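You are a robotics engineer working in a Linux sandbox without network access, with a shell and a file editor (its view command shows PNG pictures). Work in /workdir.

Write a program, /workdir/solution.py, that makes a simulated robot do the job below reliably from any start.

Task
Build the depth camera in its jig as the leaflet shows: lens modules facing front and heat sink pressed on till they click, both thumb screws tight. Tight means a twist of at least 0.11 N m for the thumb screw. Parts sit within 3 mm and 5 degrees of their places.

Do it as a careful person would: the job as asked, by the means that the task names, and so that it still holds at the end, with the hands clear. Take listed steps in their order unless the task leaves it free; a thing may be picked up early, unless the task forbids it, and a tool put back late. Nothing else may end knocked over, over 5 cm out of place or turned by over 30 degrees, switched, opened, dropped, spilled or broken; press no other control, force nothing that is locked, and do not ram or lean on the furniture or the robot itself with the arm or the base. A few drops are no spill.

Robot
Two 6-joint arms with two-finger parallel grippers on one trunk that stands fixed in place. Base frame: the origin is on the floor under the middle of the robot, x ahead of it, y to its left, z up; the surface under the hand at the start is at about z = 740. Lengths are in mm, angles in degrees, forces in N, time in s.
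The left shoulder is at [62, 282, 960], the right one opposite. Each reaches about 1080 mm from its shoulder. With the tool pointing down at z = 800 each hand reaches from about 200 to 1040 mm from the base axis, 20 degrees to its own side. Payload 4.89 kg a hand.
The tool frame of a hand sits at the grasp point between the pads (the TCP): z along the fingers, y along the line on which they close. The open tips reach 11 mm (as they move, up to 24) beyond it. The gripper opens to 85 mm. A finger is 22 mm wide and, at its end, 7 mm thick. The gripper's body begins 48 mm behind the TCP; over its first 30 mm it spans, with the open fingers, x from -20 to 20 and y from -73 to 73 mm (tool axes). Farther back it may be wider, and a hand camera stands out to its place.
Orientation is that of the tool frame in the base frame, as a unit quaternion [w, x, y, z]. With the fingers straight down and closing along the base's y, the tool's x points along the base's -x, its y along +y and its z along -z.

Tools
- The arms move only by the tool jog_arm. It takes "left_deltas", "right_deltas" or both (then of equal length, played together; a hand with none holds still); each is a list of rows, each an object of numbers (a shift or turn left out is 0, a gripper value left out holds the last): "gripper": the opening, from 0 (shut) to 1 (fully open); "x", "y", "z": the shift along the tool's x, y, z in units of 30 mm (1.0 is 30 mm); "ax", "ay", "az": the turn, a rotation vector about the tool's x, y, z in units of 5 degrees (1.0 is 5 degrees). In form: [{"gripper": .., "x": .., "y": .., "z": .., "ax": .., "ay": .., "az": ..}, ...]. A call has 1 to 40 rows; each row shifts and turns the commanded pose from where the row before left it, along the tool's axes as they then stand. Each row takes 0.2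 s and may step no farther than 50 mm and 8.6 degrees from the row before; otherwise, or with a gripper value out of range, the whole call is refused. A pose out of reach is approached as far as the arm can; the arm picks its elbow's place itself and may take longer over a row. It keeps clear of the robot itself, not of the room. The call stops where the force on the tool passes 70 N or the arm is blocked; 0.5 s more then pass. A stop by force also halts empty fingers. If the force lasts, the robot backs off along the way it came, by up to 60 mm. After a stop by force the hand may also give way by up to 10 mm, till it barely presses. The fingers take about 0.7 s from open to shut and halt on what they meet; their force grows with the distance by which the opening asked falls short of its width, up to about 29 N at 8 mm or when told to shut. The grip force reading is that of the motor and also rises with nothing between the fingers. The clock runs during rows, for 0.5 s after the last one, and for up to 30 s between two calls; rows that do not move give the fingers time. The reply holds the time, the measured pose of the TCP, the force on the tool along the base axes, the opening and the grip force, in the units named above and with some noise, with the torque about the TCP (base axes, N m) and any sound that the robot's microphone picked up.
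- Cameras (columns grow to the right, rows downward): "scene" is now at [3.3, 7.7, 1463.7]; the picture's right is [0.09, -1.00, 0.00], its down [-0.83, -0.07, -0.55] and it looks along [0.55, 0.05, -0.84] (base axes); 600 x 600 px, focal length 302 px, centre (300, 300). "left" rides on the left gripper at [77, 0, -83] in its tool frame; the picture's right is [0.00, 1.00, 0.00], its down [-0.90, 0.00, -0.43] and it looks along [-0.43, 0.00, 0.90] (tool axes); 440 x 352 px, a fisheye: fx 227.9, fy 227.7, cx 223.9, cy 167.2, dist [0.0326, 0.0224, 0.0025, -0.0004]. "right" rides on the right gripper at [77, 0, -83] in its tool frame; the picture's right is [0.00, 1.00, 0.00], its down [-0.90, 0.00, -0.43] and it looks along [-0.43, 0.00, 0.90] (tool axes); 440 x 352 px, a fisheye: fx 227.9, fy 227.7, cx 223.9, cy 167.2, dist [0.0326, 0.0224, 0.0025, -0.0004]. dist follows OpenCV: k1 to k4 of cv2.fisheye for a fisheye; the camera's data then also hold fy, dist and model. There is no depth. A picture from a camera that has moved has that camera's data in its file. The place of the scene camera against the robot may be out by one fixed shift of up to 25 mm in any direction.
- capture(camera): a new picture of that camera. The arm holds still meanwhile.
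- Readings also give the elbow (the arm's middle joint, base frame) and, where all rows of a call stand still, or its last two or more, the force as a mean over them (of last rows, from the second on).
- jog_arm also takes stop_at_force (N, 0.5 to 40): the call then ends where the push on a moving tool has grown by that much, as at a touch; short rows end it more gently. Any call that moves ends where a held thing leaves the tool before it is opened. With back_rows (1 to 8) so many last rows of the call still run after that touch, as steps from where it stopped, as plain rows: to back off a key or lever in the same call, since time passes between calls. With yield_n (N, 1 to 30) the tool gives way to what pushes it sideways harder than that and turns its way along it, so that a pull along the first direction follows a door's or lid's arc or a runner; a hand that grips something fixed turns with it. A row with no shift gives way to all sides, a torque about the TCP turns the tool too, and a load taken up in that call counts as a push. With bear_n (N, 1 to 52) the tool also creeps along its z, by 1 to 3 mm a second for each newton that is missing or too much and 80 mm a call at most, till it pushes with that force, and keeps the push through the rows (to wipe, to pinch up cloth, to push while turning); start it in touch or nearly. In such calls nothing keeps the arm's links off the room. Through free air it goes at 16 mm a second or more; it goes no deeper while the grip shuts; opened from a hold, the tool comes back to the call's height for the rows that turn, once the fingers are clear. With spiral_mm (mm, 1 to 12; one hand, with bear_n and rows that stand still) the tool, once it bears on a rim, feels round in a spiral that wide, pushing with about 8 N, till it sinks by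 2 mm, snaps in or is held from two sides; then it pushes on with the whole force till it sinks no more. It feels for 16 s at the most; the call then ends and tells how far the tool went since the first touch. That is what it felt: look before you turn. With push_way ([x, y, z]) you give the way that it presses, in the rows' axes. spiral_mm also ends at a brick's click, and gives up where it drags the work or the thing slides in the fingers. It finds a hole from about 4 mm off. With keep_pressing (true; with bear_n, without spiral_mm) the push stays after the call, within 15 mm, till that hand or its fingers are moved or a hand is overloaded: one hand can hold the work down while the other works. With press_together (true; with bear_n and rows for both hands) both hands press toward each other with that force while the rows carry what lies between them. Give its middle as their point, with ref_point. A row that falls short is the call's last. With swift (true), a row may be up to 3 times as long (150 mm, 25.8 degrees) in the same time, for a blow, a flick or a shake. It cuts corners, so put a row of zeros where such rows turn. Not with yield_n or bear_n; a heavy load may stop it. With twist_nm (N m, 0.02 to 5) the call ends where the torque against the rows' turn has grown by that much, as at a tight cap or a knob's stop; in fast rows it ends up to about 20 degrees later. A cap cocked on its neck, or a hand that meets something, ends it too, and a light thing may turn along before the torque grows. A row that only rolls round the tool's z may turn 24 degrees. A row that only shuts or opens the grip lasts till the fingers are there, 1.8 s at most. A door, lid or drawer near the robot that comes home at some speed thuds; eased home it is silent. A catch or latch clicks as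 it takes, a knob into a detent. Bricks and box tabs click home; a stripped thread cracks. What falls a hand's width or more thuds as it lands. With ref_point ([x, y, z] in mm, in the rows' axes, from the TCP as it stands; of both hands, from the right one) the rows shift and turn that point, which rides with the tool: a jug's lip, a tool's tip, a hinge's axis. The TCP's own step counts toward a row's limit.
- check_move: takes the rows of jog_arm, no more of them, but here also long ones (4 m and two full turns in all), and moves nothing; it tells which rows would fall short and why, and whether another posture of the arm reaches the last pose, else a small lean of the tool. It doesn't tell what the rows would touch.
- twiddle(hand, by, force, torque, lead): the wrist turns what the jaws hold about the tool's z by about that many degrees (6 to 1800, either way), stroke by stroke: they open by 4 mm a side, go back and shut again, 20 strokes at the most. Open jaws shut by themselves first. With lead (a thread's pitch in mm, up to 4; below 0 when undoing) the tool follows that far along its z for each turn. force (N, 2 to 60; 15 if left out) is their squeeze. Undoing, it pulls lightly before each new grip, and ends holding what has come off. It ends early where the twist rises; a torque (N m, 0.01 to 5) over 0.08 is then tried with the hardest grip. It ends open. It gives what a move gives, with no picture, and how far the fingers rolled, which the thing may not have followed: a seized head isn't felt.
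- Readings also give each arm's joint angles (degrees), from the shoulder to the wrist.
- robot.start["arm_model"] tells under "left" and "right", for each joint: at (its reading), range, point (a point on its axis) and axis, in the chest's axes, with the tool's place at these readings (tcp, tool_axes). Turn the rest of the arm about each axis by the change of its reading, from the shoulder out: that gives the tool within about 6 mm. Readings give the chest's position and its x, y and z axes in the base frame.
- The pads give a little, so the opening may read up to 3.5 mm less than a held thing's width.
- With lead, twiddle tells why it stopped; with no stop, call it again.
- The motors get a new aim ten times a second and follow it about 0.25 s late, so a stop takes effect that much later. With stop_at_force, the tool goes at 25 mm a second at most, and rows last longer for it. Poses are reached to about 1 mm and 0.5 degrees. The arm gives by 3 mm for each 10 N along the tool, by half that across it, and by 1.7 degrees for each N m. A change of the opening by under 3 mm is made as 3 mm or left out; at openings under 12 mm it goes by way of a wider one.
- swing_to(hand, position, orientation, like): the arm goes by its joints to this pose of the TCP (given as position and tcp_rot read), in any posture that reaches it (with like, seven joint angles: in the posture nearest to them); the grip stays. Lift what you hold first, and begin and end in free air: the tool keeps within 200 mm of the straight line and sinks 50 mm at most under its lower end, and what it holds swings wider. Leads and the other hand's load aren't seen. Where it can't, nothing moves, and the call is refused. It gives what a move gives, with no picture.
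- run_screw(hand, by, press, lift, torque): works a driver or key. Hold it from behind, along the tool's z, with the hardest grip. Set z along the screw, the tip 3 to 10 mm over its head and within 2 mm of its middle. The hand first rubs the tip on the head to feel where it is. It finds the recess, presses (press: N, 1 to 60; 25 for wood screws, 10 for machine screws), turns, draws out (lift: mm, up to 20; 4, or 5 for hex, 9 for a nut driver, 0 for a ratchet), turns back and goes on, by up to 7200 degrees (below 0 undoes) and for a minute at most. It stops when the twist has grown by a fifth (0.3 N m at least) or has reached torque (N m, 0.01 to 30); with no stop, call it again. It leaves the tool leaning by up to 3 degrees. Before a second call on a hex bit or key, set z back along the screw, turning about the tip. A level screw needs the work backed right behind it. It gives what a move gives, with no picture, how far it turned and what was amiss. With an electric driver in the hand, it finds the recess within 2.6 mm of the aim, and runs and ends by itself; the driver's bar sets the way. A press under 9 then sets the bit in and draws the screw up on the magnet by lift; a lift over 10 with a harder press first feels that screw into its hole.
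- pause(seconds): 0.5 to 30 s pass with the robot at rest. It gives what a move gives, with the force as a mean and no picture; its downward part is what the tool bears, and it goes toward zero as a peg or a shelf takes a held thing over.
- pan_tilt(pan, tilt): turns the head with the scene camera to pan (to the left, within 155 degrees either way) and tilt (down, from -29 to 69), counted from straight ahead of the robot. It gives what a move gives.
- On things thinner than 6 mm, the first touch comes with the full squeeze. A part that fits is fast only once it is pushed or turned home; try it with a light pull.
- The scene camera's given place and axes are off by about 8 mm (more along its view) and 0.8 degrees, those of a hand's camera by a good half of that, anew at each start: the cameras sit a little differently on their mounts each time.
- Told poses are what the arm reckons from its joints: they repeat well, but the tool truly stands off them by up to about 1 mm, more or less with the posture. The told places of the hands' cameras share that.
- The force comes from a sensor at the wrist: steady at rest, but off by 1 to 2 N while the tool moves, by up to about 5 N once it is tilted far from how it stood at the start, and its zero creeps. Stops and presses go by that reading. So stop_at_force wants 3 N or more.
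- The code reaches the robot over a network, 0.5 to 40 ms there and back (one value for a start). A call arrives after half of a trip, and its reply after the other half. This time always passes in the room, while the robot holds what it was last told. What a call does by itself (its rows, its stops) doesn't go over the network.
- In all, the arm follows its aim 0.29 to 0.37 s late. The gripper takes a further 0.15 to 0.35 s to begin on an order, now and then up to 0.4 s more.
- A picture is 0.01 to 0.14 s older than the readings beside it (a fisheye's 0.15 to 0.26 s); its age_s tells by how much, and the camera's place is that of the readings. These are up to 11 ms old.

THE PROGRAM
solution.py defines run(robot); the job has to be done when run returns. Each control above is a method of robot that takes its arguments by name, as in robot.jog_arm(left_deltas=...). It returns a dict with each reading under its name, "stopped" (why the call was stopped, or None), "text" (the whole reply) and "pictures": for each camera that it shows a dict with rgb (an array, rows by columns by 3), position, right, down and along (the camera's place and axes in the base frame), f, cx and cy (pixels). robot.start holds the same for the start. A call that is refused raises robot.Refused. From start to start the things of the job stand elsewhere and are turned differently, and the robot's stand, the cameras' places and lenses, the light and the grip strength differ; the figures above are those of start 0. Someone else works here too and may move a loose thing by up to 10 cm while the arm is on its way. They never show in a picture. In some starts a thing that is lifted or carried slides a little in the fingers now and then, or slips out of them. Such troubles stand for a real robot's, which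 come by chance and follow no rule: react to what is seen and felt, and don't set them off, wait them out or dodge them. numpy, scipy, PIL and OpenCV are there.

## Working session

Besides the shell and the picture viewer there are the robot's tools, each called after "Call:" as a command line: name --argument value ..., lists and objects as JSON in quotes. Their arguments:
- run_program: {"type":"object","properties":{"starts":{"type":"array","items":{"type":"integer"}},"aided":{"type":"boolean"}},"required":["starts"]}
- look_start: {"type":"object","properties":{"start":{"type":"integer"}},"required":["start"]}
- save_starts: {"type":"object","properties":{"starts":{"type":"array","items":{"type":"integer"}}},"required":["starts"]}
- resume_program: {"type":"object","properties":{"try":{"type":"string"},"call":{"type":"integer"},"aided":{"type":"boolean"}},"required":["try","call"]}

Start 0 reads:
clock: 0.0
left_position: [522.8, 291.5, 990.6]
left_tcp_rot: [0.0, 0.0, 1.0, 0.0]
left_ft_force: [0.0, 0.0, 0.0]
left_torque: [0.0, 0.0, 0.0]
left_finger_gap: 85.1
left_finger_force: 0.0
left_joint angles: [-0.7, 0.0, 0.0, 112.8, 112.8, 90.0, -0.7]
left_elbow: [60.0, 413.0, 1385.1]
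right_position: [541.8, -144.6, 1021.1]
right_tcp_rot: [0.0, 0.0, 1.0, 0.0]
right_ft_force: [0.0, 0.0, 0.0]
right_torque: [0.0, 0.0, 0.0]
right_finger_gap: 85.1
right_finger_force: 0.2
right_joint angles: [15.8, 8.7, 0.0, 98.7, 107.4, 90.0, 15.8]
right_elbow: [120.1, -396.0, 1379.9]
chest position: [-0.0, 0.2, 959.9]
chest axes: [[1.0, 0.0, 0.0], [0.0, 1.0, 0.0], [0.0, 0.0, 1.0]]
head pan, tilt: [4.9, 56.8]
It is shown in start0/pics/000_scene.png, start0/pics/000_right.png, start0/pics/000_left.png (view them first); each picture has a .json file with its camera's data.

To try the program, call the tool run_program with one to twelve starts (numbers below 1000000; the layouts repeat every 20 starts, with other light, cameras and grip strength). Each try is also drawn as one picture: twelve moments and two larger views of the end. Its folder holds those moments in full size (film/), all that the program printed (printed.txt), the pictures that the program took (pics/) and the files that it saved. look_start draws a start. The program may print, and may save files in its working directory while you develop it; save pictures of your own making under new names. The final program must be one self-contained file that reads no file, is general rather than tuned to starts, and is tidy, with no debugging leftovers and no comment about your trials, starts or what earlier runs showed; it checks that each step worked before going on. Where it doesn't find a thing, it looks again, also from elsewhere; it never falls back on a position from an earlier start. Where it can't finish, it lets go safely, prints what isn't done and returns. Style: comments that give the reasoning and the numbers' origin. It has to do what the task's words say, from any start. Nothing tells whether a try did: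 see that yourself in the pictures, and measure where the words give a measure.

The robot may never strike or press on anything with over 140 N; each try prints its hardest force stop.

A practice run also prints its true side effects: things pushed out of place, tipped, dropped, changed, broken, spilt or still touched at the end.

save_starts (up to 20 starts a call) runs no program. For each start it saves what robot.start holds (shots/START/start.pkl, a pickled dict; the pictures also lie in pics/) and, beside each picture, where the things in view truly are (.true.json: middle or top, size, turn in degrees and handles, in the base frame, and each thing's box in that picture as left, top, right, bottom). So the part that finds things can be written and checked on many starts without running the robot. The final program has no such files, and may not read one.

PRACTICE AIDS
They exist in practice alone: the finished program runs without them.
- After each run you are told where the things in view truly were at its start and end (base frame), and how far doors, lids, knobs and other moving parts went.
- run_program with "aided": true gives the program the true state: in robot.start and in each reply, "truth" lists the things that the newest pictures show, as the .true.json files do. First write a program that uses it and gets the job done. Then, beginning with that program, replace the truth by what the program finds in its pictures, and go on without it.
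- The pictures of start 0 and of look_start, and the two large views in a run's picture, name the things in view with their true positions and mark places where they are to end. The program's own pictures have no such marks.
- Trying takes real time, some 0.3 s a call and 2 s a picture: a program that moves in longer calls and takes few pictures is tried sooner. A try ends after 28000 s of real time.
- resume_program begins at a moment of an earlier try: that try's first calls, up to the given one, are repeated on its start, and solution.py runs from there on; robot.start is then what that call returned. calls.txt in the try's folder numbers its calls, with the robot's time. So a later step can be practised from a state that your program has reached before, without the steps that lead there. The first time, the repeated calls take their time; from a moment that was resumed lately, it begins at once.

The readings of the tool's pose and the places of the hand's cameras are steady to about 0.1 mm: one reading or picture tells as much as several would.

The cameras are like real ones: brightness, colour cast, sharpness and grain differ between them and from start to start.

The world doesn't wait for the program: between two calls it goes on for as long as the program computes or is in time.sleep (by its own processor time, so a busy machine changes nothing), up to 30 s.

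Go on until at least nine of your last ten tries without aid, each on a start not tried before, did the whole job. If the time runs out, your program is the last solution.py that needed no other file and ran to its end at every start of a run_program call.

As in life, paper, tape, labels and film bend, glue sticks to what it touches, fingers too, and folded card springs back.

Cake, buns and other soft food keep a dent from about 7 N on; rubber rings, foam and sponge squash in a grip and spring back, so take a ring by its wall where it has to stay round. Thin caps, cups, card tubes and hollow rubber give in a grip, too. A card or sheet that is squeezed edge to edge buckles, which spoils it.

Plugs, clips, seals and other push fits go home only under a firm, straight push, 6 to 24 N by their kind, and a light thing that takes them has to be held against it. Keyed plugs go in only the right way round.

```bash
cd /workdir; ls -laR . | head -50; cat start0/pics/*.json; nproc; free -g; python3 -V
```

```text
.:
total 16
drwxr-xr-x  4 agent agent 4096 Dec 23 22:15 .
drwxr-xr-x 22 root  root  4096 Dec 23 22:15 ..
drwxr-xr-x  2 agent agent 4096 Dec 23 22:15 pics
drwxr-xr-x  3 agent agent 4096 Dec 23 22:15 start0

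./pics:
total 8
drwxr-xr-x 2 agent agent 4096 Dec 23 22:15 .
drwxr-xr-x 4 agent agent 4096 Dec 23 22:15 ..

./start0:
total 12
drwxr-xr-x 3 agent agent 4096 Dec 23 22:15 .
drwxr-xr-x 4 agent agent 4096 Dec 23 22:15 ..
drwxr-xr-x 2 agent agent 4096 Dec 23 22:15 pics

./start0/pics:
total 968
drwxr-xr-x 2 agent agent   4096 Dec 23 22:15 .
drwxr-xr-x 3 agent agent   4096 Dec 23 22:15 ..
-rw-r--r-- 1 agent agent    266 Jan  1  1970 000_left.json
-rw-r--r-- 1 agent agent 257793 Jan  1  1970 000_left.png
-rw-r--r-- 1 agent agent    271 Jan  1  1970 000_right.json
-rw-r--r-- 1 agent agent 195783 Jan  1  1970 000_right.png
-rw-r--r-- 1 agent agent    192 Jan  1  1970 000_scene.json
-rw-r--r-- 1 agent agent 514706 Jan  1  1970 000_scene.png
{"position": [446.5, 291.7, 1074.1], "right": [-0.0004, 1.0, 0.0009], "down": [0.9031, -0.0, 0.4295], "along": [0.4295, 0.001, -0.9031], "f": 227.9, "cx": 223.9, "cy": 167.2, "fy": 227.7, "dist": [0.0326, 0.0224, 0.0025, -0.0004], "model": "fisheye", "age_s": 0.225}{"position": [464.6, -144.6, 1103.6], "right": [-0.0004, 1.0, 0.0014], "down": [0.9027, -0.0002, 0.4302], "along": [0.4302, 0.0014, -0.9027], "f": 227.9, "cx": 223.9, "cy": 167.2, "fy": 227.7, "dist": [0.0326, 0.0224, 0.0025, -0.0004], "model": "fisheye", "age_s": 0.194}{"position": [3.3, 7.7, 1463.7], "right": [0.0856, -0.9963, 0.0], "down": [-0.8337, -0.0716, -0.5476], "along": [0.5455, 0.0469, -0.8368], "f": 302.1, "cx": 300.0, "cy": 300.0, "age_s": 0.029}2
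               total        used        free      shared  buff/cache   available
Mem:               3           0           3           0           0           3
Swap:              0           0           0
Python 3.13.15
```

View /workdir/start0/pics/000_scene.png

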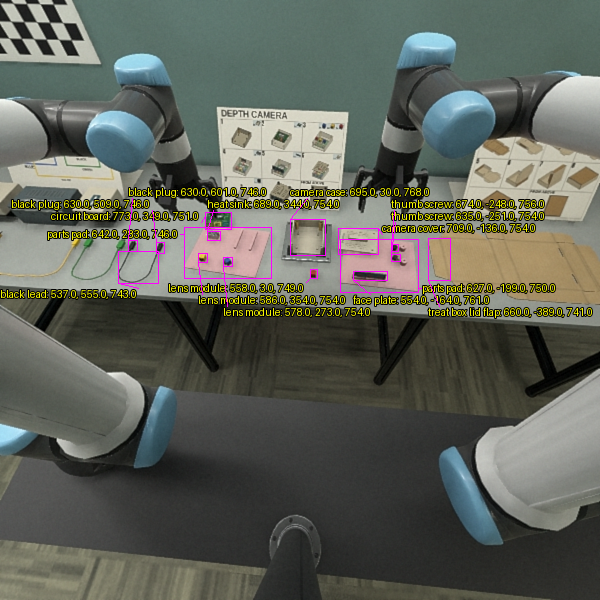

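View /workdir/start0/pics/000_right.png

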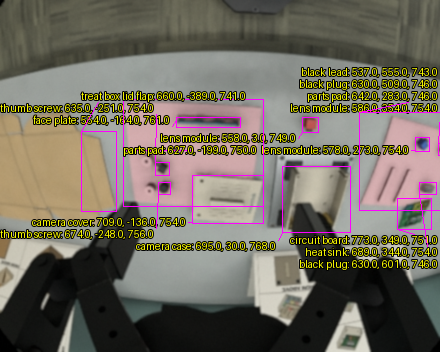

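View /workdir/start0/pics/000_left.png

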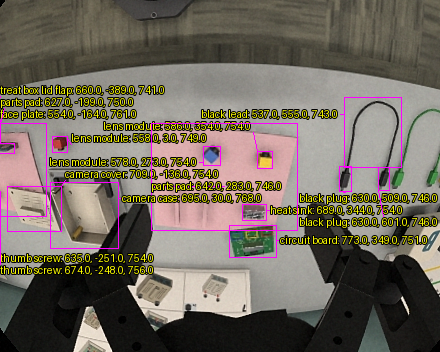

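Call:
save_starts --starts '[0,1,2,3,4,5,6,7,8,9,10,11,12,13,14,15,16,17,18,19]'

```text
shots/0: start.pkl, pics/000_scene.true.json, pics/000_right.true.json, pics/000_left.true.json
shots/1: start.pkl, pics/000_scene.true.json, pics/000_right.true.json, pics/000_left.true.json
shots/2: start.pkl, pics/000_scene.true.json, pics/000_right.true.json, pics/000_left.true.json
shots/3: start.pkl, pics/000_scene.true.json, pics/000_right.true.json, pics/000_left.true.json
shots/4: start.pkl, pics/000_scene.true.json, pics/000_right.true.json, pics/000_left.true.json
shots/5: start.pkl, pics/000_scene.true.json, pics/000_right.true.json, pics/000_left.true.json
shots/6: start.pkl, pics/000_scene.true.json, pics/000_right.true.json, pics/000_left.true.json
shots/7: start.pkl, pics/000_scene.true.json, pics/000_right.true.json, pics/000_left.true.json
shots/8: start.pkl, pics/000_scene.true.json, pics/000_right.true.json, pics/000_left.true.json
shots/9: start.pkl, pics/000_scene.true.json, pics/000_right.true.json, pics/000_left.true.json
shots/10: start.pkl, pics/000_scene.true.json, pics/000_right.true.json, pics/000_left.true.json
shots/11: start.pkl, pics/000_scene.true.json, pics/000_right.true.json, pics/000_left.true.json
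shots/12: start.pkl, pics/000_scene.true.json, pics/000_right.true.json, pics/000_left.true.json
shots/13: start.pkl, pics/000_scene.true.json, pics/000_right.true.json, pics/000_left.true.json
shots/14: start.pkl, pics/000_scene.true.json, pics/000_right.true.json, pics/000_left.true.json
shots/15: start.pkl, pics/000_scene.true.json, pics/000_right.true.json, pics/000_left.true.json
shots/16: start.pkl, pics/000_scene.true.json, pics/000_right.true.json, pics/000_left.true.json
shots/17: start.pkl, pics/000_scene.true.json, pics/000_right.true.json, pics/000_left.true.json
shots/18: start.pkl, pics/000_scene.true.json, pics/000_right.true.json, pics/000_left.true.json
shots/19: start.pkl, pics/000_scene.true.json, pics/000_right.true.json, pics/000_left.true.json
```

Call:
look_start --start 1

```text
clock: 0.0
left_position: [583.3, 441.5, 1076.2]
left_tcp_rot: [0.0, 0.0, 1.0, 0.0]
left_ft_force: [0.0, 0.0, 0.0]
left_torque: [0.0, 0.0, 0.0]
left_finger_gap: 85.1
left_finger_force: 0.0
left_joint angles: [-17.2, 2.7, 0.0, 97.0, 99.7, 90.0, -17.1]
left_elbow: [80.8, 418.9, 1385.0]
right_position: [580.6, -125.4, 1072.6]
right_tcp_rot: [0.001, -0.001, 1.0, -0.001]
right_ft_force: [0.0, 0.0, 0.0]
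right_torque: [0.0, 0.0, 0.0]
right_finger_gap: 85.1
right_finger_force: 0.1
right_joint angles: [16.6, 13.0, 0.0, 85.8, 98.8, 90.1, 16.5]
right_elbow: [149.0, -386.0, 1374.0]
chest position: [0.1, -0.0, 960.0]
chest axes: [[1.0, 0.0, 0.0], [0.0, 1.0, 0.0], [0.0, 0.0, 1.0]]
head pan, tilt: [2.1, 52.2]
pictures: runs/002_start1/pics/000_scene.png, runs/002_start1/pics/000_right.png, runs/002_start1/pics/000_left.png
```

```bash
cd /workdir; ls shots/0 shots/0/pics; cat shots/0/pics/000_scene.true.json; echo; python3 -c "
import pickle
d=pickle.load(open('shots/0/start.pkl','rb'))
for k,v in d.items():
    if k=='pictures':
        for c,p in v.items(): print(c,{a:(b.shape if a=='rgb' else b) for a,b in p.items()})
    else: print(k,repr(v))
"
```

```text
shots/0:
pics
start.pkl

shots/0/pics:
000_left.json
000_left.png
000_left.true.json
000_right.json
000_right.png
000_right.true.json
000_scene.json
000_scene.png
000_scene.true.json
{"time_s": 0.0, "things": [{"name": "circuit board", "centre": [773.0, 349.0, 751.0], "size": [84.0, 82.0, 16.0], "yaw": -80.0, "tilt": 4, "foot_top_z": [740.0, 763.0], "box": [205, 212, 231, 229]}, {"name": "face plate", "centre": [554.0, -164.0, 761.0], "size": [95.0, 4.0, 32.0], "yaw": -93.0, "tilt": 0, "foot_top_z": [745.0, 776.0], "box": [353, 271, 387, 280]}, {"name": "camera cover", "centre": [709.0, -136.0, 754.0], "size": [103.0, 122.0, 20.0], "yaw": 173.0, "tilt": 3, "foot_top_z": [740.0, 768.0], "box": [338, 228, 378, 254]}, {"name": "lens module", "centre": [558.0, 3.0, 749.0], "size": [18.0, 22.0, 19.0], "yaw": 88.0, "tilt": 0, "foot_top_z": [740.0, 759.0], "box": [310, 269, 317, 278]}, {"name": "lens module", "centre": [586.0, 354.0, 754.0], "size": [18.0, 22.0, 19.0], "yaw": -96.0, "tilt": 0, "foot_top_z": [745.0, 764.0], "box":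 [198, 253, 207, 262]}, {"name": "lens module", "centre": [578.0, 273.0, 754.0], "size": [18.0, 22.0, 19.0], "yaw": -133.0, "tilt": 0, "foot_top_z": [745.0, 764.0], "box": [223, 257, 232, 266]}, {"name": "heat sink", "centre": [689.0, 344.0, 754.0], "size": [36.0, 18.0, 18.0], "yaw": -96.0, "tilt": 0, "foot_top_z": [745.0, 763.0], "box": [207, 231, 220, 240]}, {"name": "thumb screw", "centre": [635.0, -251.0, 754.0], "size": [18.0, 18.0, 23.0], "yaw": -33.0, "tilt": 90, "foot_top_z": [741.0, 766.0], "box": [391, 254, 400, 261]}, {"name": "thumb screw", "centre": [674.0, -248.0, 756.0], "size": [18.0, 18.0, 23.0], "yaw": 145.0, "tilt": 0, "foot_top_z": [745.0, 768.0], "box": [391, 244, 398, 251]}, {"name": "parts pad", "centre": [642.0, 283.0, 746.0], "size": [230.0, 200.0, 13.0], "yaw": -96.0, "tilt": 0, "foot_top_z": [740.0, 753.0], "box": [184, 227, 271, 278]}, {"name": "parts pad", "centre": [627.0, -199.0, 750.0], "size": [230.0, 200.0, 21.0], "yaw": -93.0, "tilt": 0, "foot_top_z": [740.0, 761.0], "box": [340, 239, 418, 292]}, {"name": "black plug", "centre": [630.0, 509.0, 746.0], "size": [13.0, 12.0, 50.0], "yaw": -90.0, "tilt": 90, "foot_top_z": [740.0, 752.0], "box": [156, 242, 164, 253]}, {"name": "camera case", "centre": [695.0, 30.0, 768.0], "size": [103.0, 122.0, 36.0], "yaw": -90.0, "tilt": 0, "foot_top_z": [750.0, 786.0], "box": [290, 219, 325, 255]}, {"name": "black lead", "centre": [537.0, 555.0, 743.0], "corners": [[499.0, 590.0, 742.0], [500.0, 521.0, 742.0], [607.0, 509.0, 746.0], [607.0, 601.0, 746.0]], "top_z": 746.0, "box": [118, 251, 158, 283]}, {"name": "treat box lid flap", "centre": [660.0, -389.0, 741.0], "handles": [[660.0, -377.0, 741.0]], "moves": "turns", "axis": [1.0, 0.0, 0.0], "pivot": [660.0, -409.0, 741.0], "now": 0.0, "shut_open": [90.0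, 0.0], "box": [428, 238, 450, 280]}, {"name": "black plug", "centre": [630.0, 601.0, 746.0], "size": [13.0, 12.0, 50.0], "yaw": -90.0, "tilt": 90, "foot_top_z": [740.0, 752.0], "box": [128, 240, 137, 251]}]}
stopped None
text 'clock: 0.0\nleft_position: [522.8, 291.5, 990.6]\nleft_tcp_rot: [0.0, 0.0, 1.0, 0.0]\nleft_ft_force: [0.0, 0.0, 0.0]\nleft_torque: [0.0, 0.0, 0.0]\nleft_finger_gap: 85.1\nleft_finger_force: 0.0\nleft_joint angles: [-0.7, 0.0, 0.0, 112.8, 112.8, 90.0, -0.7]\nleft_elbow: [60.0, 413.0, 1385.1]\nright_position: [541.8, -144.6, 1021.1]\nright_tcp_rot: [0.0, 0.0, 1.0, 0.0]\nright_ft_force: [0.0, 0.0, 0.0]\nright_torque: [0.0, 0.0, 0.0]\nright_finger_gap: 85.1\nright_finger_force: 0.2\nright_joint angles: [15.8, 8.7, 0.0, 98.7, 107.4, 90.0, 15.8]\nright_elbow: [120.1, -396.0, 1379.9]\nchest position: [-0.0, 0.2, 959.9]\nchest axes: [[1.0, 0.0, 0.0], [0.0, 1.0, 0.0], [0.0, 0.0, 1.0]]\nhead pan, tilt: [4.9, 56.8]'
clock 0.0
left_position [522.8, 291.5, 990.6]
left_tcp_rot [0.0, 0.0, 1.0, 0.0]
left_ft_force [0.0, 0.0, 0.0]
left_torque [0.0, 0.0, 0.0]
left_finger_gap 85.1
left_finger_force 0.0
left_joint angles [-0.7, 0.0, 0.0, 112.8, 112.8, 90.0, -0.7]
left_elbow [60.0, 413.0, 1385.1]
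right_position [541.8, -144.6, 1021.1]
right_tcp_rot [0.0, 0.0, 1.0, 0.0]
right_ft_force [0.0, 0.0, 0.0]
right_torque [0.0, 0.0, 0.0]
right_finger_gap 85.1
right_finger_force 0.2
right_joint angles [15.8, 8.7, 0.0, 98.7, 107.4, 90.0, 15.8]
right_elbow [120.1, -396.0, 1379.9]
chest position [-0.0, 0.2, 959.9]
chest axes [[1.0, 0.0, 0.0], [0.0, 1.0, 0.0], [0.0, 0.0, 1.0]]
head pan, tilt [4.9, 56.8]
scene {'position': array([   3.3,    7.7, 1463.7]), 'right': array([ 0.0856, -0.9963,  0.    ]), 'down': array([-0.8337, -0.0716, -0.5476]), 'along': array([ 0.5455,  0.0469, -0.8368]), 'f': 302.1, 'cx': 300.0, 'cy': 300.0, 'age_s': 0.029, 'rgb': (600, 600, 3)}
right {'position': array([ 464.6, -144.6, 1103.6]), 'right': array([-4.0e-04,  1.0e+00,  1.4e-03]), 'down': array([ 9.027e-01, -2.000e-04,  4.302e-01]), 'along': array([ 0.4302,  0.0014, -0.9027]), 'f': 227.9, 'cx': 223.9, 'cy': 167.2, 'fy': 227.7, 'dist': array([ 0.0326,  0.0224,  0.0025, -0.0004]), 'model': 'fisheye', 'age_s': 0.194, 'rgb': (352, 440, 3)}
left {'position': array([ 446.5,  291.7, 1074.1]), 'right': array([-4.e-04,  1.e+00,  9.e-04]), 'down': array([ 0.9031, -0.    ,  0.4295]), 'along': array([ 0.4295,  0.001 , -0.9031]), 'f': 227.9, 'cx': 223.9, 'cy': 167.2, 'fy': 227.7, 'dist': array([ 0.0326,  0.0224,  0.0025, -0.0004]), 'model': 'fisheye', 'age_s': 0.225, 'rgb': (352, 440, 3)}
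arm_model {'left': {'at': [-0.68, 0.02, 0.0, 112.85, 112.84, 89.98, -0.69], 'range': [[-170.0, 170.0], [-95.0, 112.0], [0.0, 0.0], [2.0, 164.0], [-66.0, 273.0], [-170.0, 170.0], [-175.0, 175.0]], 'point': [[60.0, 420.0, 0.0], [61.6, 282.0, 0.0], [61.6, 282.0, 0.0], [60.3, 413.0, 425.0], [421.4, 417.3, 272.7], [422.9, 290.3, 272.7], [522.9, 291.4, 172.6]], 'axis': [[0.0, 0.0, -1.0], [-0.0119, 0.9999, 0.0], [0.0, 0.0, 0.0], [-0.0119, 0.9999, 0.0], [0.0119, -0.9999, 0.0], [0.9999, 0.0119, -0.0004], [0.0004, 0.0004, 1.0]], 'slides': [False, False, False, False, False, False, False], 'tcp': [522.8, 291.4, 30.6], 'tool_axes': [[-1.0, 0.0002, 0.0004], [0.0002, 1.0, -0.0004], [-0.0004, -0.0004, -1.0]]}, 'right': {'at': [15.79, 8.69, 0.0, 98.72, 107.43, 90.0, 15.79], 'range': [[-170.0, 170.0], [-95.0, 112.0], [0.0, 0.0], [2.0, 164.0], [-66.0, 273.0], [-170.0, 170.0], [-175.0, 175.0]], 'point': [[60.0, -420.0, 0.0], [22.5, -287.2, 0.0], [22.5, -287.2, 0.0], [119.9, -395.8, 420.1], [479.8, -294.0, 302.8], [445.3, -171.8, 302.8], [541.6, -144.6, 202.9]], 'axis': [[0.0, 0.0, 1.0], [-0.2721, 0.9623, 0.0], [0.0, 0.0, 0.0], [-0.2721, 0.9623, 0.0], [0.2721, -0.9623, 0.0], [-0.9623, -0.2721, -0.0005], [0.0005, 0.0001, -1.0]], 'slides': [False, False, False, False, False, False, False], 'tcp': [541.6, -144.6, 60.8], 'tool_axes': [[-1.0, 0.0, -0.0005], [0.0, 1.0, 0.0001], [0.0005, 0.0001, -1.0]]}}
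```

View /workdir/runs/002_start1/pics/000_scene.png

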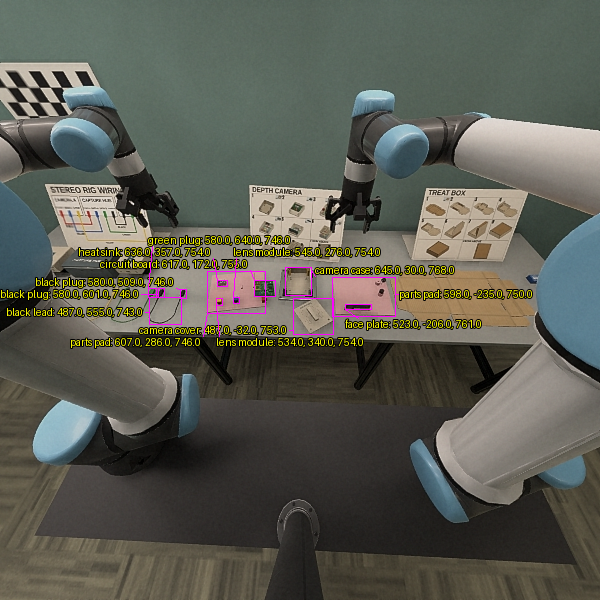

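```bash
cd /workdir; cat > tl.py <<'E'
import json,sys
for s in range(20):
    seen={}
    for c in ('scene','left','right'):
        for t in json.load(open(f'shots/{s}/pics/000_{c}.true.json'))['things']:
            if 'size' in t: seen[(t['name'],tuple(t['centre']))]=t
    print('--',s)
    for k in sorted(seen):
        t=seen[k]
        if 'plug' in k[0]: continue
        print('  %-14s'%k[0],[int(v) for v in t['centre']],'y',int(t['yaw']),'t',t['tilt'],[int(v) for v in t['foot_top_z']], {a:b for a,b in t.items() if a not in('name','centre','yaw','tilt','foot_top_z','size','box')} or '')
E
python3 tl.py
```

```text
-- 0
  camera case    [695, 30, 768] y -90 t 0 [750, 786] 
  camera cover   [709, -136, 754] y 173 t 3 [740, 768] 
  circuit board  [773, 349, 751] y -80 t 4 [740, 763] 
  face plate     [554, -164, 761] y -93 t 0 [745, 776] 
  heat sink      [689, 344, 754] y -96 t 0 [745, 763] 
  lens module    [558, 3, 749] y 88 t 0 [740, 759] 
  lens module    [578, 273, 754] y -133 t 0 [745, 764] 
  lens module    [586, 354, 754] y -96 t 0 [745, 764] 
  parts pad      [627, -199, 750] y -93 t 0 [740, 761] 
  parts pad      [642, 283, 746] y -96 t 0 [740, 753] 
  thumb screw    [635, -251, 754] y -33 t 90 [741, 766] 
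  thumb screw    [674, -248, 756] y 145 t 0 [745, 768] 
-- 1
  camera case    [645, 30, 768] y -90 t 0 [750, 786] 
  camera cover   [487, -32, 753] y 123 t 3 [739, 767] 
  circuit board  [617, 172, 755] y -169 t 9 [740, 769] 
  face plate     [523, -206, 761] y -89 t 0 [745, 776] 
  heat sink      [636, 357, 754] y -81 t 0 [745, 763] 
  lens module    [534, 340, 754] y -81 t 0 [745, 764] 
  lens module    [545, 276, 754] y -81 t 0 [745, 764] 
  lens module    [551, 162, 754] y 10 t 0 [745, 764] 
  parts pad      [598, -235, 750] y -89 t 0 [740, 761] 
  parts pad      [607, 286, 746] y -81 t 0 [740, 753] 
  thumb screw    [599, -310, 763] y 91 t 0 [752, 775] 
  thumb screw    [671, -332, 754] y 31 t 90 [743, 764] 
-- 2
  camera case    [695, -20, 768] y -90 t 0 [750, 786] 
  camera cover   [721, -201, 755] y -80 t 0 [745, 765] 
  camera leaflet [950, -86, 873] y -83 t 0 [740, 1005] 
  circuit board  [642, 176, 761] y 53 t 0 [753, 769] 
  face plate     [586, -233, 761] y -96 t 0 [745, 776] 
  heat sink      [659, 268, 754] y -98 t 0 [745, 763] 
  lens module    [540, 153, 754] y -98 t 0 [745, 764] 
  lens module    [549, 217, 754] y -98 t 0 [745, 764] 
  lens module    [573, 298, 754] y -2 t 0 [745, 764] 
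  parts pad      [611, 209, 746] y -98 t 0 [740, 753] 
  parts pad      [658, -271, 750] y -96 t 0 [740, 761] 
  thumb screw    [661, -344, 763] y 38 t 1 [752, 775] 
  thumb screw    [729, -332, 756] y -98 t 0 [745, 768] 
-- 3
  camera case    [545, -20, 768] y -90 t 0 [750, 786] 
  camera cover   [510, -225, 755] y -52 t 0 [745, 765] 
  camera leaflet [811, -59, 873] y -91 t 0 [740, 1005] 
  circuit board  [594, 150, 760] y -171 t 13 [740, 780] 
  face plate     [415, -259, 761] y -88 t 0 [745, 776] 
  heat sink      [560, 269, 754] y 99 t 0 [745, 763] 
  lens module    [433, 139, 754] y 130 t 0 [745, 764] 
  lens module    [462, 243, 754] y -107 t 0 [745, 764] 
  lens module    [481, 305, 754] y -107 t 0 [745, 764] 
  parts pad      [491, -286, 750] y -88 t 0 [740, 761] 
  parts pad      [522, 225, 746] y -107 t 0 [740, 753] 
  thumb screw    [494, -361, 763] y 92 t 0 [752, 775] 
  thumb screw    [541, -340, 756] y -92 t 0 [745, 768] 
-- 4
  camera case    [695, 30, 768] y -90 t 0 [750, 786] 
  camera cover   [721, -138, 755] y -80 t 0 [745, 765] 
  circuit board  [750, 469, 751] y -114 t 3 [740, 761] 
  face plate     [604, -177, 761] y -96 t 0 [745, 776] 
  heat sink      [733, 375, 754] y -154 t 0 [745, 763] 
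  lens module    [601, 288, 754] y -81 t 0 [745, 764] 
  lens module    [605, 324, 754] y -97 t 0 [745, 764] 
  lens module    [612, 388, 754] y -97 t 0 [745, 764] 
  parts pad      [667, 316, 746] y -97 t 0 [740, 753] 
  parts pad      [675, -214, 750] y -96 t 0 [740, 761] 
  thumb screw    [667, -289, 763] y 84 t 0 [752, 775] 
  thumb screw    [731, -346, 754] y 63 t 161 [739, 768] 
-- 5
  camera case    [545, 80, 768] y -90 t 0 [750, 786] 
  camera cover   [535, -94, 754] y 170 t 3 [740, 768] 
  camera leaflet [789, 163, 873] y -97 t 0 [740, 1005] 
  circuit board  [414, 105, 753] y -153 t 6 [740, 767] 
  face plate     [395, -147, 761] y -89 t 0 [745, 776] 
  heat sink      [551, 405, 754] y -108 t 0 [745, 763] 
  lens module    [393, 252, 749] y 1 t 90 [740, 758] 
  lens module    [428, 393, 754] y -4 t 0 [745, 764] 
  lens module    [453, 437, 754] y -108 t 0 [745, 764] 
  parts pad      [470, -176, 750] y -89 t 0 [740, 761] 
  parts pad      [492, 356, 746] y -108 t 0 [740, 753] 
  thumb screw    [492, -208, 756] y -165 t 180 [745, 768] 
  thumb screw    [532, -250, 763] y 91 t 0 [752, 775] 
-- 6
  camera case    [595, 130, 768] y -90 t 0 [750, 786] 
  camera cover   [606, -52, 754] y -19 t 3 [740, 769] 
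  camera leaflet [824, 99, 873] y -93 t 0 [740, 1005] 
  circuit board  [459, 175, 753] y -63 t 5 [740, 766] 
  face plate     [451, -81, 761] y -95 t 0 [745, 776] 
  heat sink      [623, 446, 754] y -95 t 0 [745, 763] 
  lens module    [510, 325, 754] y -95 t 0 [745, 764] 
  lens module    [515, 390, 754] y -95 t 0 [745, 764] 
  lens module    [521, 455, 754] y -95 t 0 [745, 764] 
  parts pad      [523, -117, 750] y -95 t 0 [740, 761] 
  parts pad      [578, 385, 746] y -95 t 0 [740, 753] 
  thumb screw    [517, -192, 763] y 85 t 0 [752, 775] 
  thumb screw    [576, -197, 763] y 85 t 0 [752, 775] 
-- 7
  camera case    [695, 80, 768] y -90 t 0 [750, 786] 
  camera cover   [724, -159, 755] y -93 t 0 [745, 765] 
  circuit board  [521, 80, 748] y -52 t 0 [740, 756] 
  face plate     [621, -153, 761] y -93 t 0 [745, 776] 
  heat sink      [616, 408, 754] y -52 t 0 [745, 763] 
  lens module    [535, 344, 754] y -52 t 0 [745, 764] 
  lens module    [576, 293, 754] y -52 t 0 [745, 764] 
  lens module    [616, 242, 754] y -52 t 0 [745, 764] 
  parts pad      [625, 332, 746] y -52 t 0 [740, 753] 
  parts pad      [694, -187, 750] y -93 t 0 [740, 761] 
  thumb screw    [711, -256, 756] y 10 t 0 [745, 768] 
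  thumb screw    [750, -266, 763] y 87 t 0 [752, 775] 
-- 8
  camera case    [645, 130, 768] y -90 t 0 [750, 786] 
  camera cover   [639, -59, 755] y 166 t 0 [745, 765] 
  camera leaflet [897, 85, 873] y -93 t 0 [740, 1005] 
  circuit board  [720, 304, 755] y -26 t 10 [740, 771] 
  face plate     [489, -108, 761] y -78 t 0 [745, 776] 
  heat sink      [659, 482, 754] y -92 t 0 [745, 763] 
  lens module    [555, 420, 754] y -92 t 0 [745, 764] 
  lens module    [557, 485, 754] y -92 t 0 [745, 764] 
  lens module    [564, 217, 752] y -2 t 19 [740, 765] 
  parts pad      [568, -122, 750] y -78 t 0 [740, 761] 
  parts pad      [618, 418, 746] y -92 t 0 [740, 753] 
  thumb screw    [583, -196, 763] y 102 t 0 [752, 775] 
  thumb screw    [642, -184, 763] y 102 t 0 [752, 775] 
-- 9
  camera case    [745, 30, 768] y -90 t 0 [750, 786] 
  camera cover   [701, -187, 755] y 153 t 0 [745, 765] 
  circuit board  [708, 425, 751] y 89 t 4 [740, 762] 
  face plate     [555, -186, 761] y -94 t 0 [745, 776] 
  heat sink      [699, 344, 754] y -87 t 0 [745, 763] 
  lens module    [597, 339, 754] y -87 t 0 [745, 764] 
  lens module    [600, 274, 754] y -87 t 0 [745, 764] 
  lens module    [607, 129, 749] y 175 t 0 [740, 759] 
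  parts pad      [628, -221, 750] y -94 t 0 [740, 761] 
  parts pad      [663, 277, 746] y -87 t 0 [740, 753] 
  thumb screw    [640, -275, 754] y -33 t 90 [741, 766] 
  thumb screw    [683, -299, 763] y 86 t 0 [752, 775] 
-- 10
  camera case    [745, -20, 768] y -90 t 0 [750, 786] 
  camera cover   [747, -242, 755] y 10 t 0 [745, 765] 
  circuit board  [557, 337, 751] y -68 t 5 [740, 763] 
  face plate     [601, -259, 761] y -89 t 0 [745, 776] 
  heat sink      [716, 319, 754] y -70 t 0 [745, 763] 
  lens module    [631, 286, 754] y -103 t 0 [745, 764] 
  lens module    [653, 209, 754] y 139 t 0 [745, 764] 
  lens module    [657, 164, 754] y -156 t 0 [745, 764] 
  parts pad      [676, -287, 750] y -89 t 0 [740, 761] 
  parts pad      [701, 244, 746] y -70 t 0 [740, 753] 
  thumb screw    [678, -362, 763] y 91 t 0 [752, 775] 
  thumb screw    [738, -361, 763] y 91 t 0 [752, 775] 
-- 11
  camera case    [645, 30, 768] y -90 t 0 [750, 786] 
  camera cover   [688, -126, 754] y 83 t 3 [739, 768] 
  camera leaflet [903, -6, 873] y -91 t 0 [740, 1005] 
  circuit board  [762, 361, 751] y 170 t 4 [740, 762] 
  face plate     [529, -174, 761] y -98 t 0 [745, 776] 
  heat sink      [673, 373, 754] y -96 t 0 [745, 763] 
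  lens module    [563, 148, 749] y -94 t 0 [740, 759] 
  lens module    [564, 318, 754] y -96 t 0 [745, 764] 
  lens module    [571, 383, 754] y -96 t 0 [745, 764] 
  parts pad      [599, -214, 750] y -98 t 0 [740, 761] 
  parts pad      [627, 312, 746] y -96 t 0 [740, 753] 
  thumb screw    [588, -288, 763] y 82 t 0 [752, 775] 
  thumb screw    [630, -289, 756] y -155 t 0 [745, 768] 
-- 12
  camera case    [745, -20, 768] y -90 t 0 [750, 786] 
  camera cover   [688, -207, 755] y 121 t 0 [745, 765] 
  circuit board  [773, 144, 756] y 138 t 12 [740, 773] 
  face plate     [554, -214, 761] y -86 t 0 [745, 776] 
  heat sink      [767, 317, 754] y -108 t 0 [745, 763] 
  lens module    [610, 168, 750] y -22 t 38 [736, 764] 
  lens module    [649, 287, 754] y -108 t 0 [745, 764] 
  lens module    [679, 332, 754] y -152 t 0 [745, 764] 
  parts pad      [630, -238, 750] y -86 t 0 [740, 761] 
  parts pad      [708, 268, 746] y -108 t 0 [740, 753] 
  thumb screw    [668, -372, 749] y -174 t 90 [737, 761] 
  thumb screw    [695, -309, 763] y 94 t 0 [752, 775] 
-- 13
  camera case    [745, -70, 768] y -90 t 0 [750, 786] 
  camera cover   [908, -418, 750] y -34 t 0 [740, 760] 
  circuit board  [565, -59, 748] y -157 t 0 [740, 756] 
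  face plate     [585, -269, 761] y -101 t 0 [745, 776] 
  heat sink      [704, 235, 754] y -103 t 0 [745, 763] 
  lens module    [553, 94, 754] y 80 t 0 [745, 764] 
  lens module    [589, 195, 754] y -103 t 0 [745, 764] 
  lens module    [603, 258, 754] y -103 t 0 [745, 764] 
  parts pad      [650, 180, 746] y -103 t 0 [740, 753] 
  parts pad      [652, -313, 750] y -101 t 0 [740, 761] 
  thumb screw    [637, -386, 763] y 79 t 0 [752, 775] 
  thumb screw    [672, -392, 754] y 78 t 90 [743, 764] 
-- 14
  camera case    [645, 30, 768] y -90 t 0 [750, 786] 
  camera cover   [483, -32, 753] y 56 t 3 [739, 767] 
  circuit board  [698, 243, 759] y 70 t 11 [740, 778] 
  face plate     [587, -202, 761] y -94 t 0 [745, 776] 
  heat sink      [616, 374, 754] y -72 t 0 [745, 763] 
  lens module    [512, 358, 754] y -92 t 0 [745, 764] 
  lens module    [538, 280, 754] y -72 t 0 [745, 764] 
  lens module    [559, 218, 754] y -72 t 0 [745, 764] 
  parts pad      [598, 299, 746] y -72 t 0 [740, 753] 
  parts pad      [660, -237, 750] y -94 t 0 [740, 761] 
  thumb screw    [654, -345, 756] y 172 t 0 [745, 768] 
  thumb screw    [724, -334, 756] y 100 t 0 [745, 768] 
-- 15
  camera case    [745, -20, 768] y -90 t 0 [750, 786] 
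  camera cover   [652, -199, 755] y 110 t 0 [745, 765] 
  circuit board  [580, 34, 748] y -55 t 0 [740, 756] 
  face plate     [583, -269, 761] y -65 t 0 [745, 776] 
  heat sink      [706, 329, 754] y -177 t 0 [745, 763] 
  lens module    [608, 166, 754] y -46 t 0 [745, 764] 
  lens module    [616, 330, 754] y 5 t 0 [745, 764] 
  lens module    [617, 252, 754] y -91 t 0 [745, 764] 
  parts pad      [664, -265, 750] y -65 t 0 [740, 761] 
  parts pad      [680, 252, 746] y -91 t 0 [740, 753] 
  thumb screw    [696, -333, 763] y 115 t 0 [752, 775] 
  thumb screw    [765, -320, 756] y 172 t 0 [745, 768] 
-- 16
  camera case    [695, 80, 768] y -90 t 0 [750, 786] 
  camera cover   [679, -116, 755] y 145 t 0 [745, 765] 
  circuit board  [724, 233, 758] y 90 t 15 [740, 777] 
  face plate     [526, -109, 761] y -96 t 0 [745, 776] 
  heat sink      [653, 365, 754] y 87 t 0 [745, 763] 
  lens module    [559, 366, 754] y -88 t 0 [745, 764] 
  lens module    [561, 176, 752] y -111 t 21 [740, 764] 
  lens module    [562, 301, 754] y -88 t 0 [745, 764] 
  parts pad      [597, -147, 750] y -96 t 0 [740, 761] 
  parts pad      [624, 303, 746] y -88 t 0 [740, 753] 
  thumb screw    [601, -217, 763] y -71 t 1 [752, 775] 
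  thumb screw    [649, -228, 763] y 84 t 0 [752, 775] 
-- 17
  camera case    [595, 80, 768] y -90 t 0 [750, 786] 
  camera cover   [449, 29, 752] y -169 t 3 [740, 765] 
  camera leaflet [838, 155, 873] y -95 t 0 [740, 1005] 
  circuit board  [422, 183, 751] y 156 t 4 [740, 761] 
  face plate     [490, -108, 761] y -88 t 0 [745, 776] 
  heat sink      [582, 388, 754] y -93 t 0 [745, 763] 
  lens module    [474, 285, 754] y -129 t 0 [745, 764] 
  lens module    [476, 329, 754] y -93 t 0 [745, 764] 
  lens module    [480, 393, 754] y -93 t 0 [745, 764] 
  parts pad      [539, 325, 746] y -93 t 0 [740, 753] 
  parts pad      [567, -135, 750] y -88 t 0 [740, 761] 
  thumb screw    [570, -210, 763] y 92 t 0 [752, 775] 
  thumb screw    [630, -208, 763] y 92 t 0 [752, 775] 
-- 18
  camera case    [595, 80, 768] y -90 t 0 [750, 786] 
  camera cover   [609, -110, 755] y 129 t 0 [745, 765] 
  camera leaflet [850, 13, 873] y -83 t 0 [740, 1005] 
  circuit board  [694, 407, 751] y -28 t 3 [740, 762] 
  face plate     [507, -151, 761] y -85 t 0 [745, 776] 
  heat sink      [603, 394, 754] y -86 t 0 [745, 763] 
  lens module    [474, 106, 749] y 21 t 0 [740, 759] 
  lens module    [500, 387, 754] y -86 t 0 [745, 764] 
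  lens module    [505, 322, 754] y -86 t 0 [745, 764] 
  parts pad      [567, 327, 746] y -86 t 0 [740, 753] 
  parts pad      [585, -174, 750] y -85 t 0 [740, 761] 
  thumb screw    [609, -264, 756] y 67 t 0 [745, 768] 
  thumb screw    [670, -255, 756] y -71 t 0 [745, 768] 
-- 19
  camera case    [595, -70, 768] y -90 t 0 [750, 786] 
  camera cover   [642, -247, 754] y 7 t 5 [740, 769] 
  camera leaflet [831, 7, 873] y -86 t 0 [740, 1005] 
  circuit board  [522, 133, 761] y 118 t 0 [753, 769] 
  face plate     [463, -279, 761] y -82 t 0 [745, 776] 
  heat sink      [544, 242, 754] y -91 t 0 [745, 763] 
  lens module    [439, 113, 754] y -91 t 0 [745, 764] 
  lens module    [440, 178, 754] y -91 t 0 [745, 764] 
  lens module    [441, 243, 754] y -91 t 0 [745, 764] 
  parts pad      [503, 177, 746] y -91 t 0 [740, 753] 
  parts pad      [542, -298, 750] y -82 t 0 [740, 761] 
  thumb screw    [552, -373, 763] y 98 t 0 [752, 775] 
  thumb screw    [637, -365, 754] y 96 t 90 [743, 764] 
```

```bash
cd /workdir; mkdir -p dev; cat > dev/base.py <<'E'
import numpy as np, cv2, json, pickle
from scipy.spatial.transform import Rotation as Rot

def q2R(q): return Rot.from_quat([q[1],q[2],q[3],q[0]]).as_matrix()
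def R2q(R):
    x,y,z,w=Rot.from_matrix(R).as_quat(); return [float(w),float(x),float(y),float(z)]
def Rz(a): return Rot.from_euler('z',a,degrees=True).as_matrix()
def Ry(a): return Rot.from_euler('y',a,degrees=True).as_matrix()
def Rx(a): return Rot.from_euler('x',a,degrees=True).as_matrix()
DOWN=np.diag([-1.,1,-1])
class Bot:
    def __init__(s,robot):
        s.r=robot; s.last=robot.start; s.n=0
    def pose(s,h): return np.array(s.last[h+'_position'],float),q2R(s.last[h+'_tcp_rot'])
    def rows(s,p0,R0,p1,R1,step=45,astep=8,g=None):
        rv=Rot.from_matrix(R0.T@R1).as_rotvec(degrees=True)
        n=max(1,int(np.ceil(max(np.linalg.norm(p1-p0)/step,np.linalg.norm(rv)/astep))))
        out=[];R=R0
        for i in range(n):
            d=R.T@(p1-p0)/n/30; a=rv/n/5
            r=dict(x=d[0],y=d[1],z=d[2],ax=a[0],ay=a[1],az=a[2])
            r={k:float(v) for k,v in r.items()}
            if g is not None: r['gripper']=g
            out.append(r); R=R@Rot.from_rotvec(rv/n,degrees=True).as_matrix()
        return out
    def jog(s,h,rows,**k):
        for i in range(0,len(rows),40):
            s.last=s.r.jog_arm(**{h+'_deltas':rows[i:i+40]},**k)
            if s.last['stopped']: print('STOP',s.last['stopped']); break
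        return s.last
    def go(s,h,p,R=None,step=45,g=None,**k):
        p0,R0=s.pose(h)
        if R is None: R=R0
        s.jog(h,s.rows(p0,R0,np.array(p,float),R,step,g=g),**k)
        p1,R1=s.pose(h)
        print(h,'go',np.round(p,1),'err',np.round(p1-p,1),np.round(Rot.from_matrix(R1@R.T).as_rotvec(degrees=True),1),'F',s.last[h+'_ft_force'],'t',s.last['clock'])
    def cap(s,c):
        r=s.r.capture(camera=c); return r['pictures'][c]
CAMP=np.array([77,0,-83.]); CAMR=np.array([[0,1,0],[-.903,0,-.43],[-.43,0,.903]]).T
def tool_for_cam(pos,along,down):
    a=np.array(along,float);a/=np.linalg.norm(a);d=np.array(down,float);d-=a*(a@d);d/=np.linalg.norm(d)
    C=np.stack([np.cross(d,a),d,a],1)
    R=Rot.from_matrix(C@CAMR.T).as_matrix()
    return np.array(pos)-R@CAMP,R
E
cat > dev/e1.py <<'E'
def run(robot):
    b=Bot(robot)
    T={t['name']:t for t in robot.start['truth']}
    print(robot.start['truth'])
    L=np.array([811,-59,873.]); 
    h='right'
    # leaflet
    for dy,dz,d in [(0,20,260),(-90,70,170),(0,70,170),(90,70,170),(90,-20,170),(0,-20,170),(-90,-20,170)]:
        c=L+np.array([-d,dy,dz+50])
        p,R=tool_for_cam(c,[np.cos(np.radians(20)),0,-np.sin(np.radians(20))],[0,0,1])
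        b.go(h,p,R)
        b.cap(h)
    print(b.last['text'])
    print(b.last.keys())
    b.go(h,[500,-300,1000],DOWN)
    r=robot.pan_tilt(pan=-4,tilt=40); print(r['text'],r['pictures'].keys())
    b.cap('scene')
E
cat dev/base.py dev/e1.py > solution.py; grep -h -o '"name": "camera leaflet[^}]*' shots/3/pics/*.true.json
```

```text
"name": "camera leaflet", "centre": [811.0, -59.0, 873.0], "size": [420.0, 193.0, 265.0], "yaw": -91.0, "tilt": 0, "foot_top_z": [740.0, 1005.0], "box": [-36, 183, 185, 352]
"name": "camera leaflet", "centre": [811.0, -59.0, 873.0], "size": [420.0, 193.0, 265.0], "yaw": -91.0, "tilt": 0, "foot_top_z": [740.0, 1005.0], "box": [144, 184, 396, 341]
"name": "camera leaflet", "centre": [811.0, -59.0, 873.0], "size": [420.0, 193.0, 265.0], "yaw": -91.0, "tilt": 0, "foot_top_z": [740.0, 1005.0], "box": [249, 174, 388, 273]
```

Call:
run_program --starts '[3]' --aided true

```text
start 3: the program ran to its end; ended at 13 s after 17 calls; force stops 0; side effects: none; picture: runs/003_start3/film.png
truly, at the start (base frame, mm): circuit board middle [594.0, 150.0, 760.0], turned -171.0 degrees; face plate middle [415.0, -259.0, 761.0], turned -88.0 degrees; camera cover middle [510.0, -225.0, 755.0], turned -52.0 degrees; lens module middle [433.0, 139.0, 754.0], turned 130.0 degrees; lens module middle [481.0, 305.0, 754.0], turned -107.0 degrees; lens module middle [462.0, 243.0, 754.0], turned -107.0 degrees; heat sink middle [560.0, 269.0, 754.0], turned 99.0 degrees; thumb screw middle [494.0, -361.0, 763.0], turned 92.0 degrees; thumb screw middle [541.0, -340.0, 756.0], turned -92.0 degrees; parts pad middle [522.0, 225.0, 746.0], turned -107.0 degrees; camera case middle [545.0, -20.0, 768.0], turned -90.0 degrees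; parts pad middle [491.0, -286.0, 750.0], turned -88.0 degrees; black plug middle [480.0, 459.0, 746.0], turned -90.0 degrees; camera leaflet middle [811.0, -59.0, 873.0], turned -91.0 degrees; black lead middle [387.0, 505.0, 743.0]; black plug middle [480.0, 551.0, 746.0], turned -90.0 degrees
truly, at the end (base frame, mm): circuit board middle [594.0, 150.0, 760.0], turned -171.0 degrees; face plate middle [415.0, -259.0, 761.0], turned -88.0 degrees; camera cover middle [510.0, -225.0, 755.0], turned -52.0 degrees; lens module middle [433.0, 139.0, 754.0], turned 130.0 degrees; lens module middle [481.0, 305.0, 754.0], turned -107.0 degrees; lens module middle [462.0, 243.0, 754.0], turned -107.0 degrees; heat sink middle [560.0, 269.0, 754.0], turned 99.0 degrees; thumb screw middle [494.0, -361.0, 763.0], turned 92.0 degrees; thumb screw middle [541.0, -340.0, 756.0], turned -92.0 degrees; parts pad middle [491.0, -286.0, 750.0], turned -88.0 degrees; treat box lid flap middle [510.0, -439.0, 741.0], turned to 0.0 degrees (shut 90.0, open 0.0); parts pad middle [522.0, 225.0, 746.0], turned -107.0 degrees; treat box lid middle [510.0, -540.0, 741.0], turned to 0.0 degrees (shut 90.0, open 0.0); treat box left lid wing middle [399.0, -537.0, 741.0], turned to 0.0 degrees (shut 90.0, open 0.0); black plug middle [480.0, 459.0, 746.0], turned -90.0 degrees; treat box right lid wing middle [621.0, -537.0, 741.0], turned to 0.0 degrees (shut 90.0, open 0.0)
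truly, parts that move: treat box lid flap turns from 90 (shut) to 0 (open) degrees: 0 at the start, 0 to 0 on the way, 0 at the end; treat box lid turns from 90 (shut) to 0 (open) degrees: 0 at the start, 0 to 0 on the way, 0 at the end; treat box left lid wing turns from 90 (shut) to 0 (open) degrees: 0 at the start, 0 to 0 on the way, 0 at the end; treat box right lid wing turns from 90 (shut) to 0 (open) degrees: 0 at the start, 0 to 0 on the way, 0 at the end
.  987.8] err [ 0.5  0.6 -0.3] [-0.2 -0.  -0.3] F [1.7, 0.2, -1.0] t 4.8
right go [754.1  31.  987.8] err [-0.6  0.1  0.1] [-0.2  0.   0.2] F [0.6, -0.4, -1.8] t 5.9
right go [754.1  31.  897.8] err [0.2 0.1 0.5] [ 0.4  0.  -0.2] F [0.9, 0.8, -0.9] t 7.1
right go [754.1 -59.  897.8] err [0.2 0.  0.3] [-0.  -0.1  0.4] F [0.7, 0.9, -0.5] t 8.4
right go [ 754.1 -149.   897.8] err [-0.7 -0.1 -0.1] [-0.1 -0.1 -0. ] F [1.2, -0.7, -0.4] t 9.7
clock: 9.7
left_position: [534.6, 265.4, 1059.1]
left_tcp_rot: [0.0, 0.0, 1.0, 0.0]
left_ft_force: [-0.4, 0.1, 0.0]
left_torque: [-0.01, -0.06, -0.01]
left_finger_gap: 85.1
left_finger_force: 0.0
left_joint angles: [2.4, -0.3, 0.0, 102.7, 102.4, 89.9, 2.4]
left_elbow: [58.1, 413.1, 1385.1]
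right_position: [753.4, -149.1, 897.7]
right_tcp_rot: [0.38, 0.0, 0.925, -0.001]
right_ft_force: [1.2, -0.7, -0.4]
right_torque: [0.02, 0.1, 0.09]
right_finger_gap: 85.1
right_finger_force: 0.1
right_joint angles: [14.3, 36.3, 0.0, 104.0, 184.1, 100.0, 10.2]
right_elbow: [301.9, -351.0, 1303.0]
right joints allow a turn about the tool's z of: [160.0, -180.0]
chest position: [-0.0, 0.0, 959.9]
chest axes: [[1.0, -0.0001, 0.0], [0.0001, 1.0, 0.0001], [0.0, -0.0001, 1.0]]
head pan, tilt: [0.4, 50.4]
dict_keys(['stopped', 'text', 'clock', 'left_position', 'left_tcp_rot', 'left_ft_force', 'left_torque', 'left_finger_gap', 'left_finger_force', 'left_joint angles', 'left_elbow', 'right_position', 'right_tcp_rot', 'right_ft_force', 'right_torque', 'right_finger_gap', 'right_finger_force', 'right_joint angles', 'right_elbow', "right joints allow a turn about the tool's z of", 'chest position', 'chest axes', 'head pan, tilt', 'truth', 'pictures'])
right go [ 500 -300 1000] err [-0.2  0.7  1.1] [ 0.2  0.  -0.2] F [0.3, 0.9, -0.3] t 11.8
clock: 12.9
left_position: [534.6, 265.6, 1059.0]
left_tcp_rot: [0.0, 0.0, 1.0, 0.0]
left_ft_force: [0.1, 0.4, -0.4]
left_torque: [-0.04, 0.0, -0.01]
left_finger_gap: 85.1
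left_finger_force: 0.0
left_joint angles: [2.4, -0.3, 0.0, 102.7, 102.4, 90.0, 2.4]
left_elbow: [58.1, 413.1, 1385.1]
right_position: [500.0, -298.8, 1001.2]
right_tcp_rot: [-0.002, 0.002, 1.0, 0.0]
right_ft_force: [0.0, 0.2, -0.3]
right_torque: [-0.03, 0.0, -0.01]
right_finger_gap: 85.1
right_finger_force: 0.1
right_joint angles: [-1.7, -3.8, 0.0, 114.8, 110.6, 90.0, -1.5]
right_elbow: [31.9, -412.0, 1383.9]
chest position: [-0.0, 0.1, 959.9]
chest axes: [[1.0, 0.0, 0.0], [0.0, 1.0, 0.0], [0.0, 0.0, 1.0]]
head pan, tilt: [-4.0, 40.0] dict_keys([])
```

```bash
cd /workdir; ls -R runs/003_start3 | head -60; cat runs/003_start3/calls.txt | cut -c1-200; python3 -c "
import cv2,glob,numpy as np
f=sorted(glob.glob('runs/003_start3/pics/*right.png'))
print(f)
"
```

```text
runs/003_start3:
calls.txt
film
film.png
pics
printed.txt
solution.py

runs/003_start3/film:
00_0s.png
01_0s.png
02_6s.png
03_6s.png
04_6s.png
05_12s.png
06_12s.png
07_13s.png
08_13s.png
09_13s.png
10_13s.png
11_13s.png

runs/003_start3/pics:
000_left.json
000_left.png
000_right.json
000_right.png
000_scene.json
000_scene.png
002_right.json
002_right.png
004_right.json
004_right.png
006_right.json
006_right.png
009_right.json
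009_right.png
011_right.json
011_right.png
013_right.json
013_right.png
015_right.json
015_right.png
019_scene.json
019_scene.png
1 2.0 s jog_arm
2 2.0 s capture
3 3.5 s jog_arm
4 3.5 s capture
5 4.8 s jog_arm
6 4.8 s capture
7 5.9 s jog_arm
8 5.9 s capture
9 7.1 s jog_arm
10 7.2 s capture
11 8.4 s jog_arm
12 8.4 s capture
13 9.7 s jog_arm
14 9.7 s capture
15 11.8 s jog_arm
16 12.9 s pan_tilt
17 12.9 s capture
['runs/003_start3/pics/000_right.png', 'runs/003_start3/pics/002_right.png', 'runs/003_start3/pics/004_right.png', 'runs/003_start3/pics/006_right.png', 'runs/003_start3/pics/009_right.png', 'runs/003_start3/pics/011_right.png', 'runs/003_start3/pics/013_right.png', 'runs/003_start3/pics/015_right.png']
```

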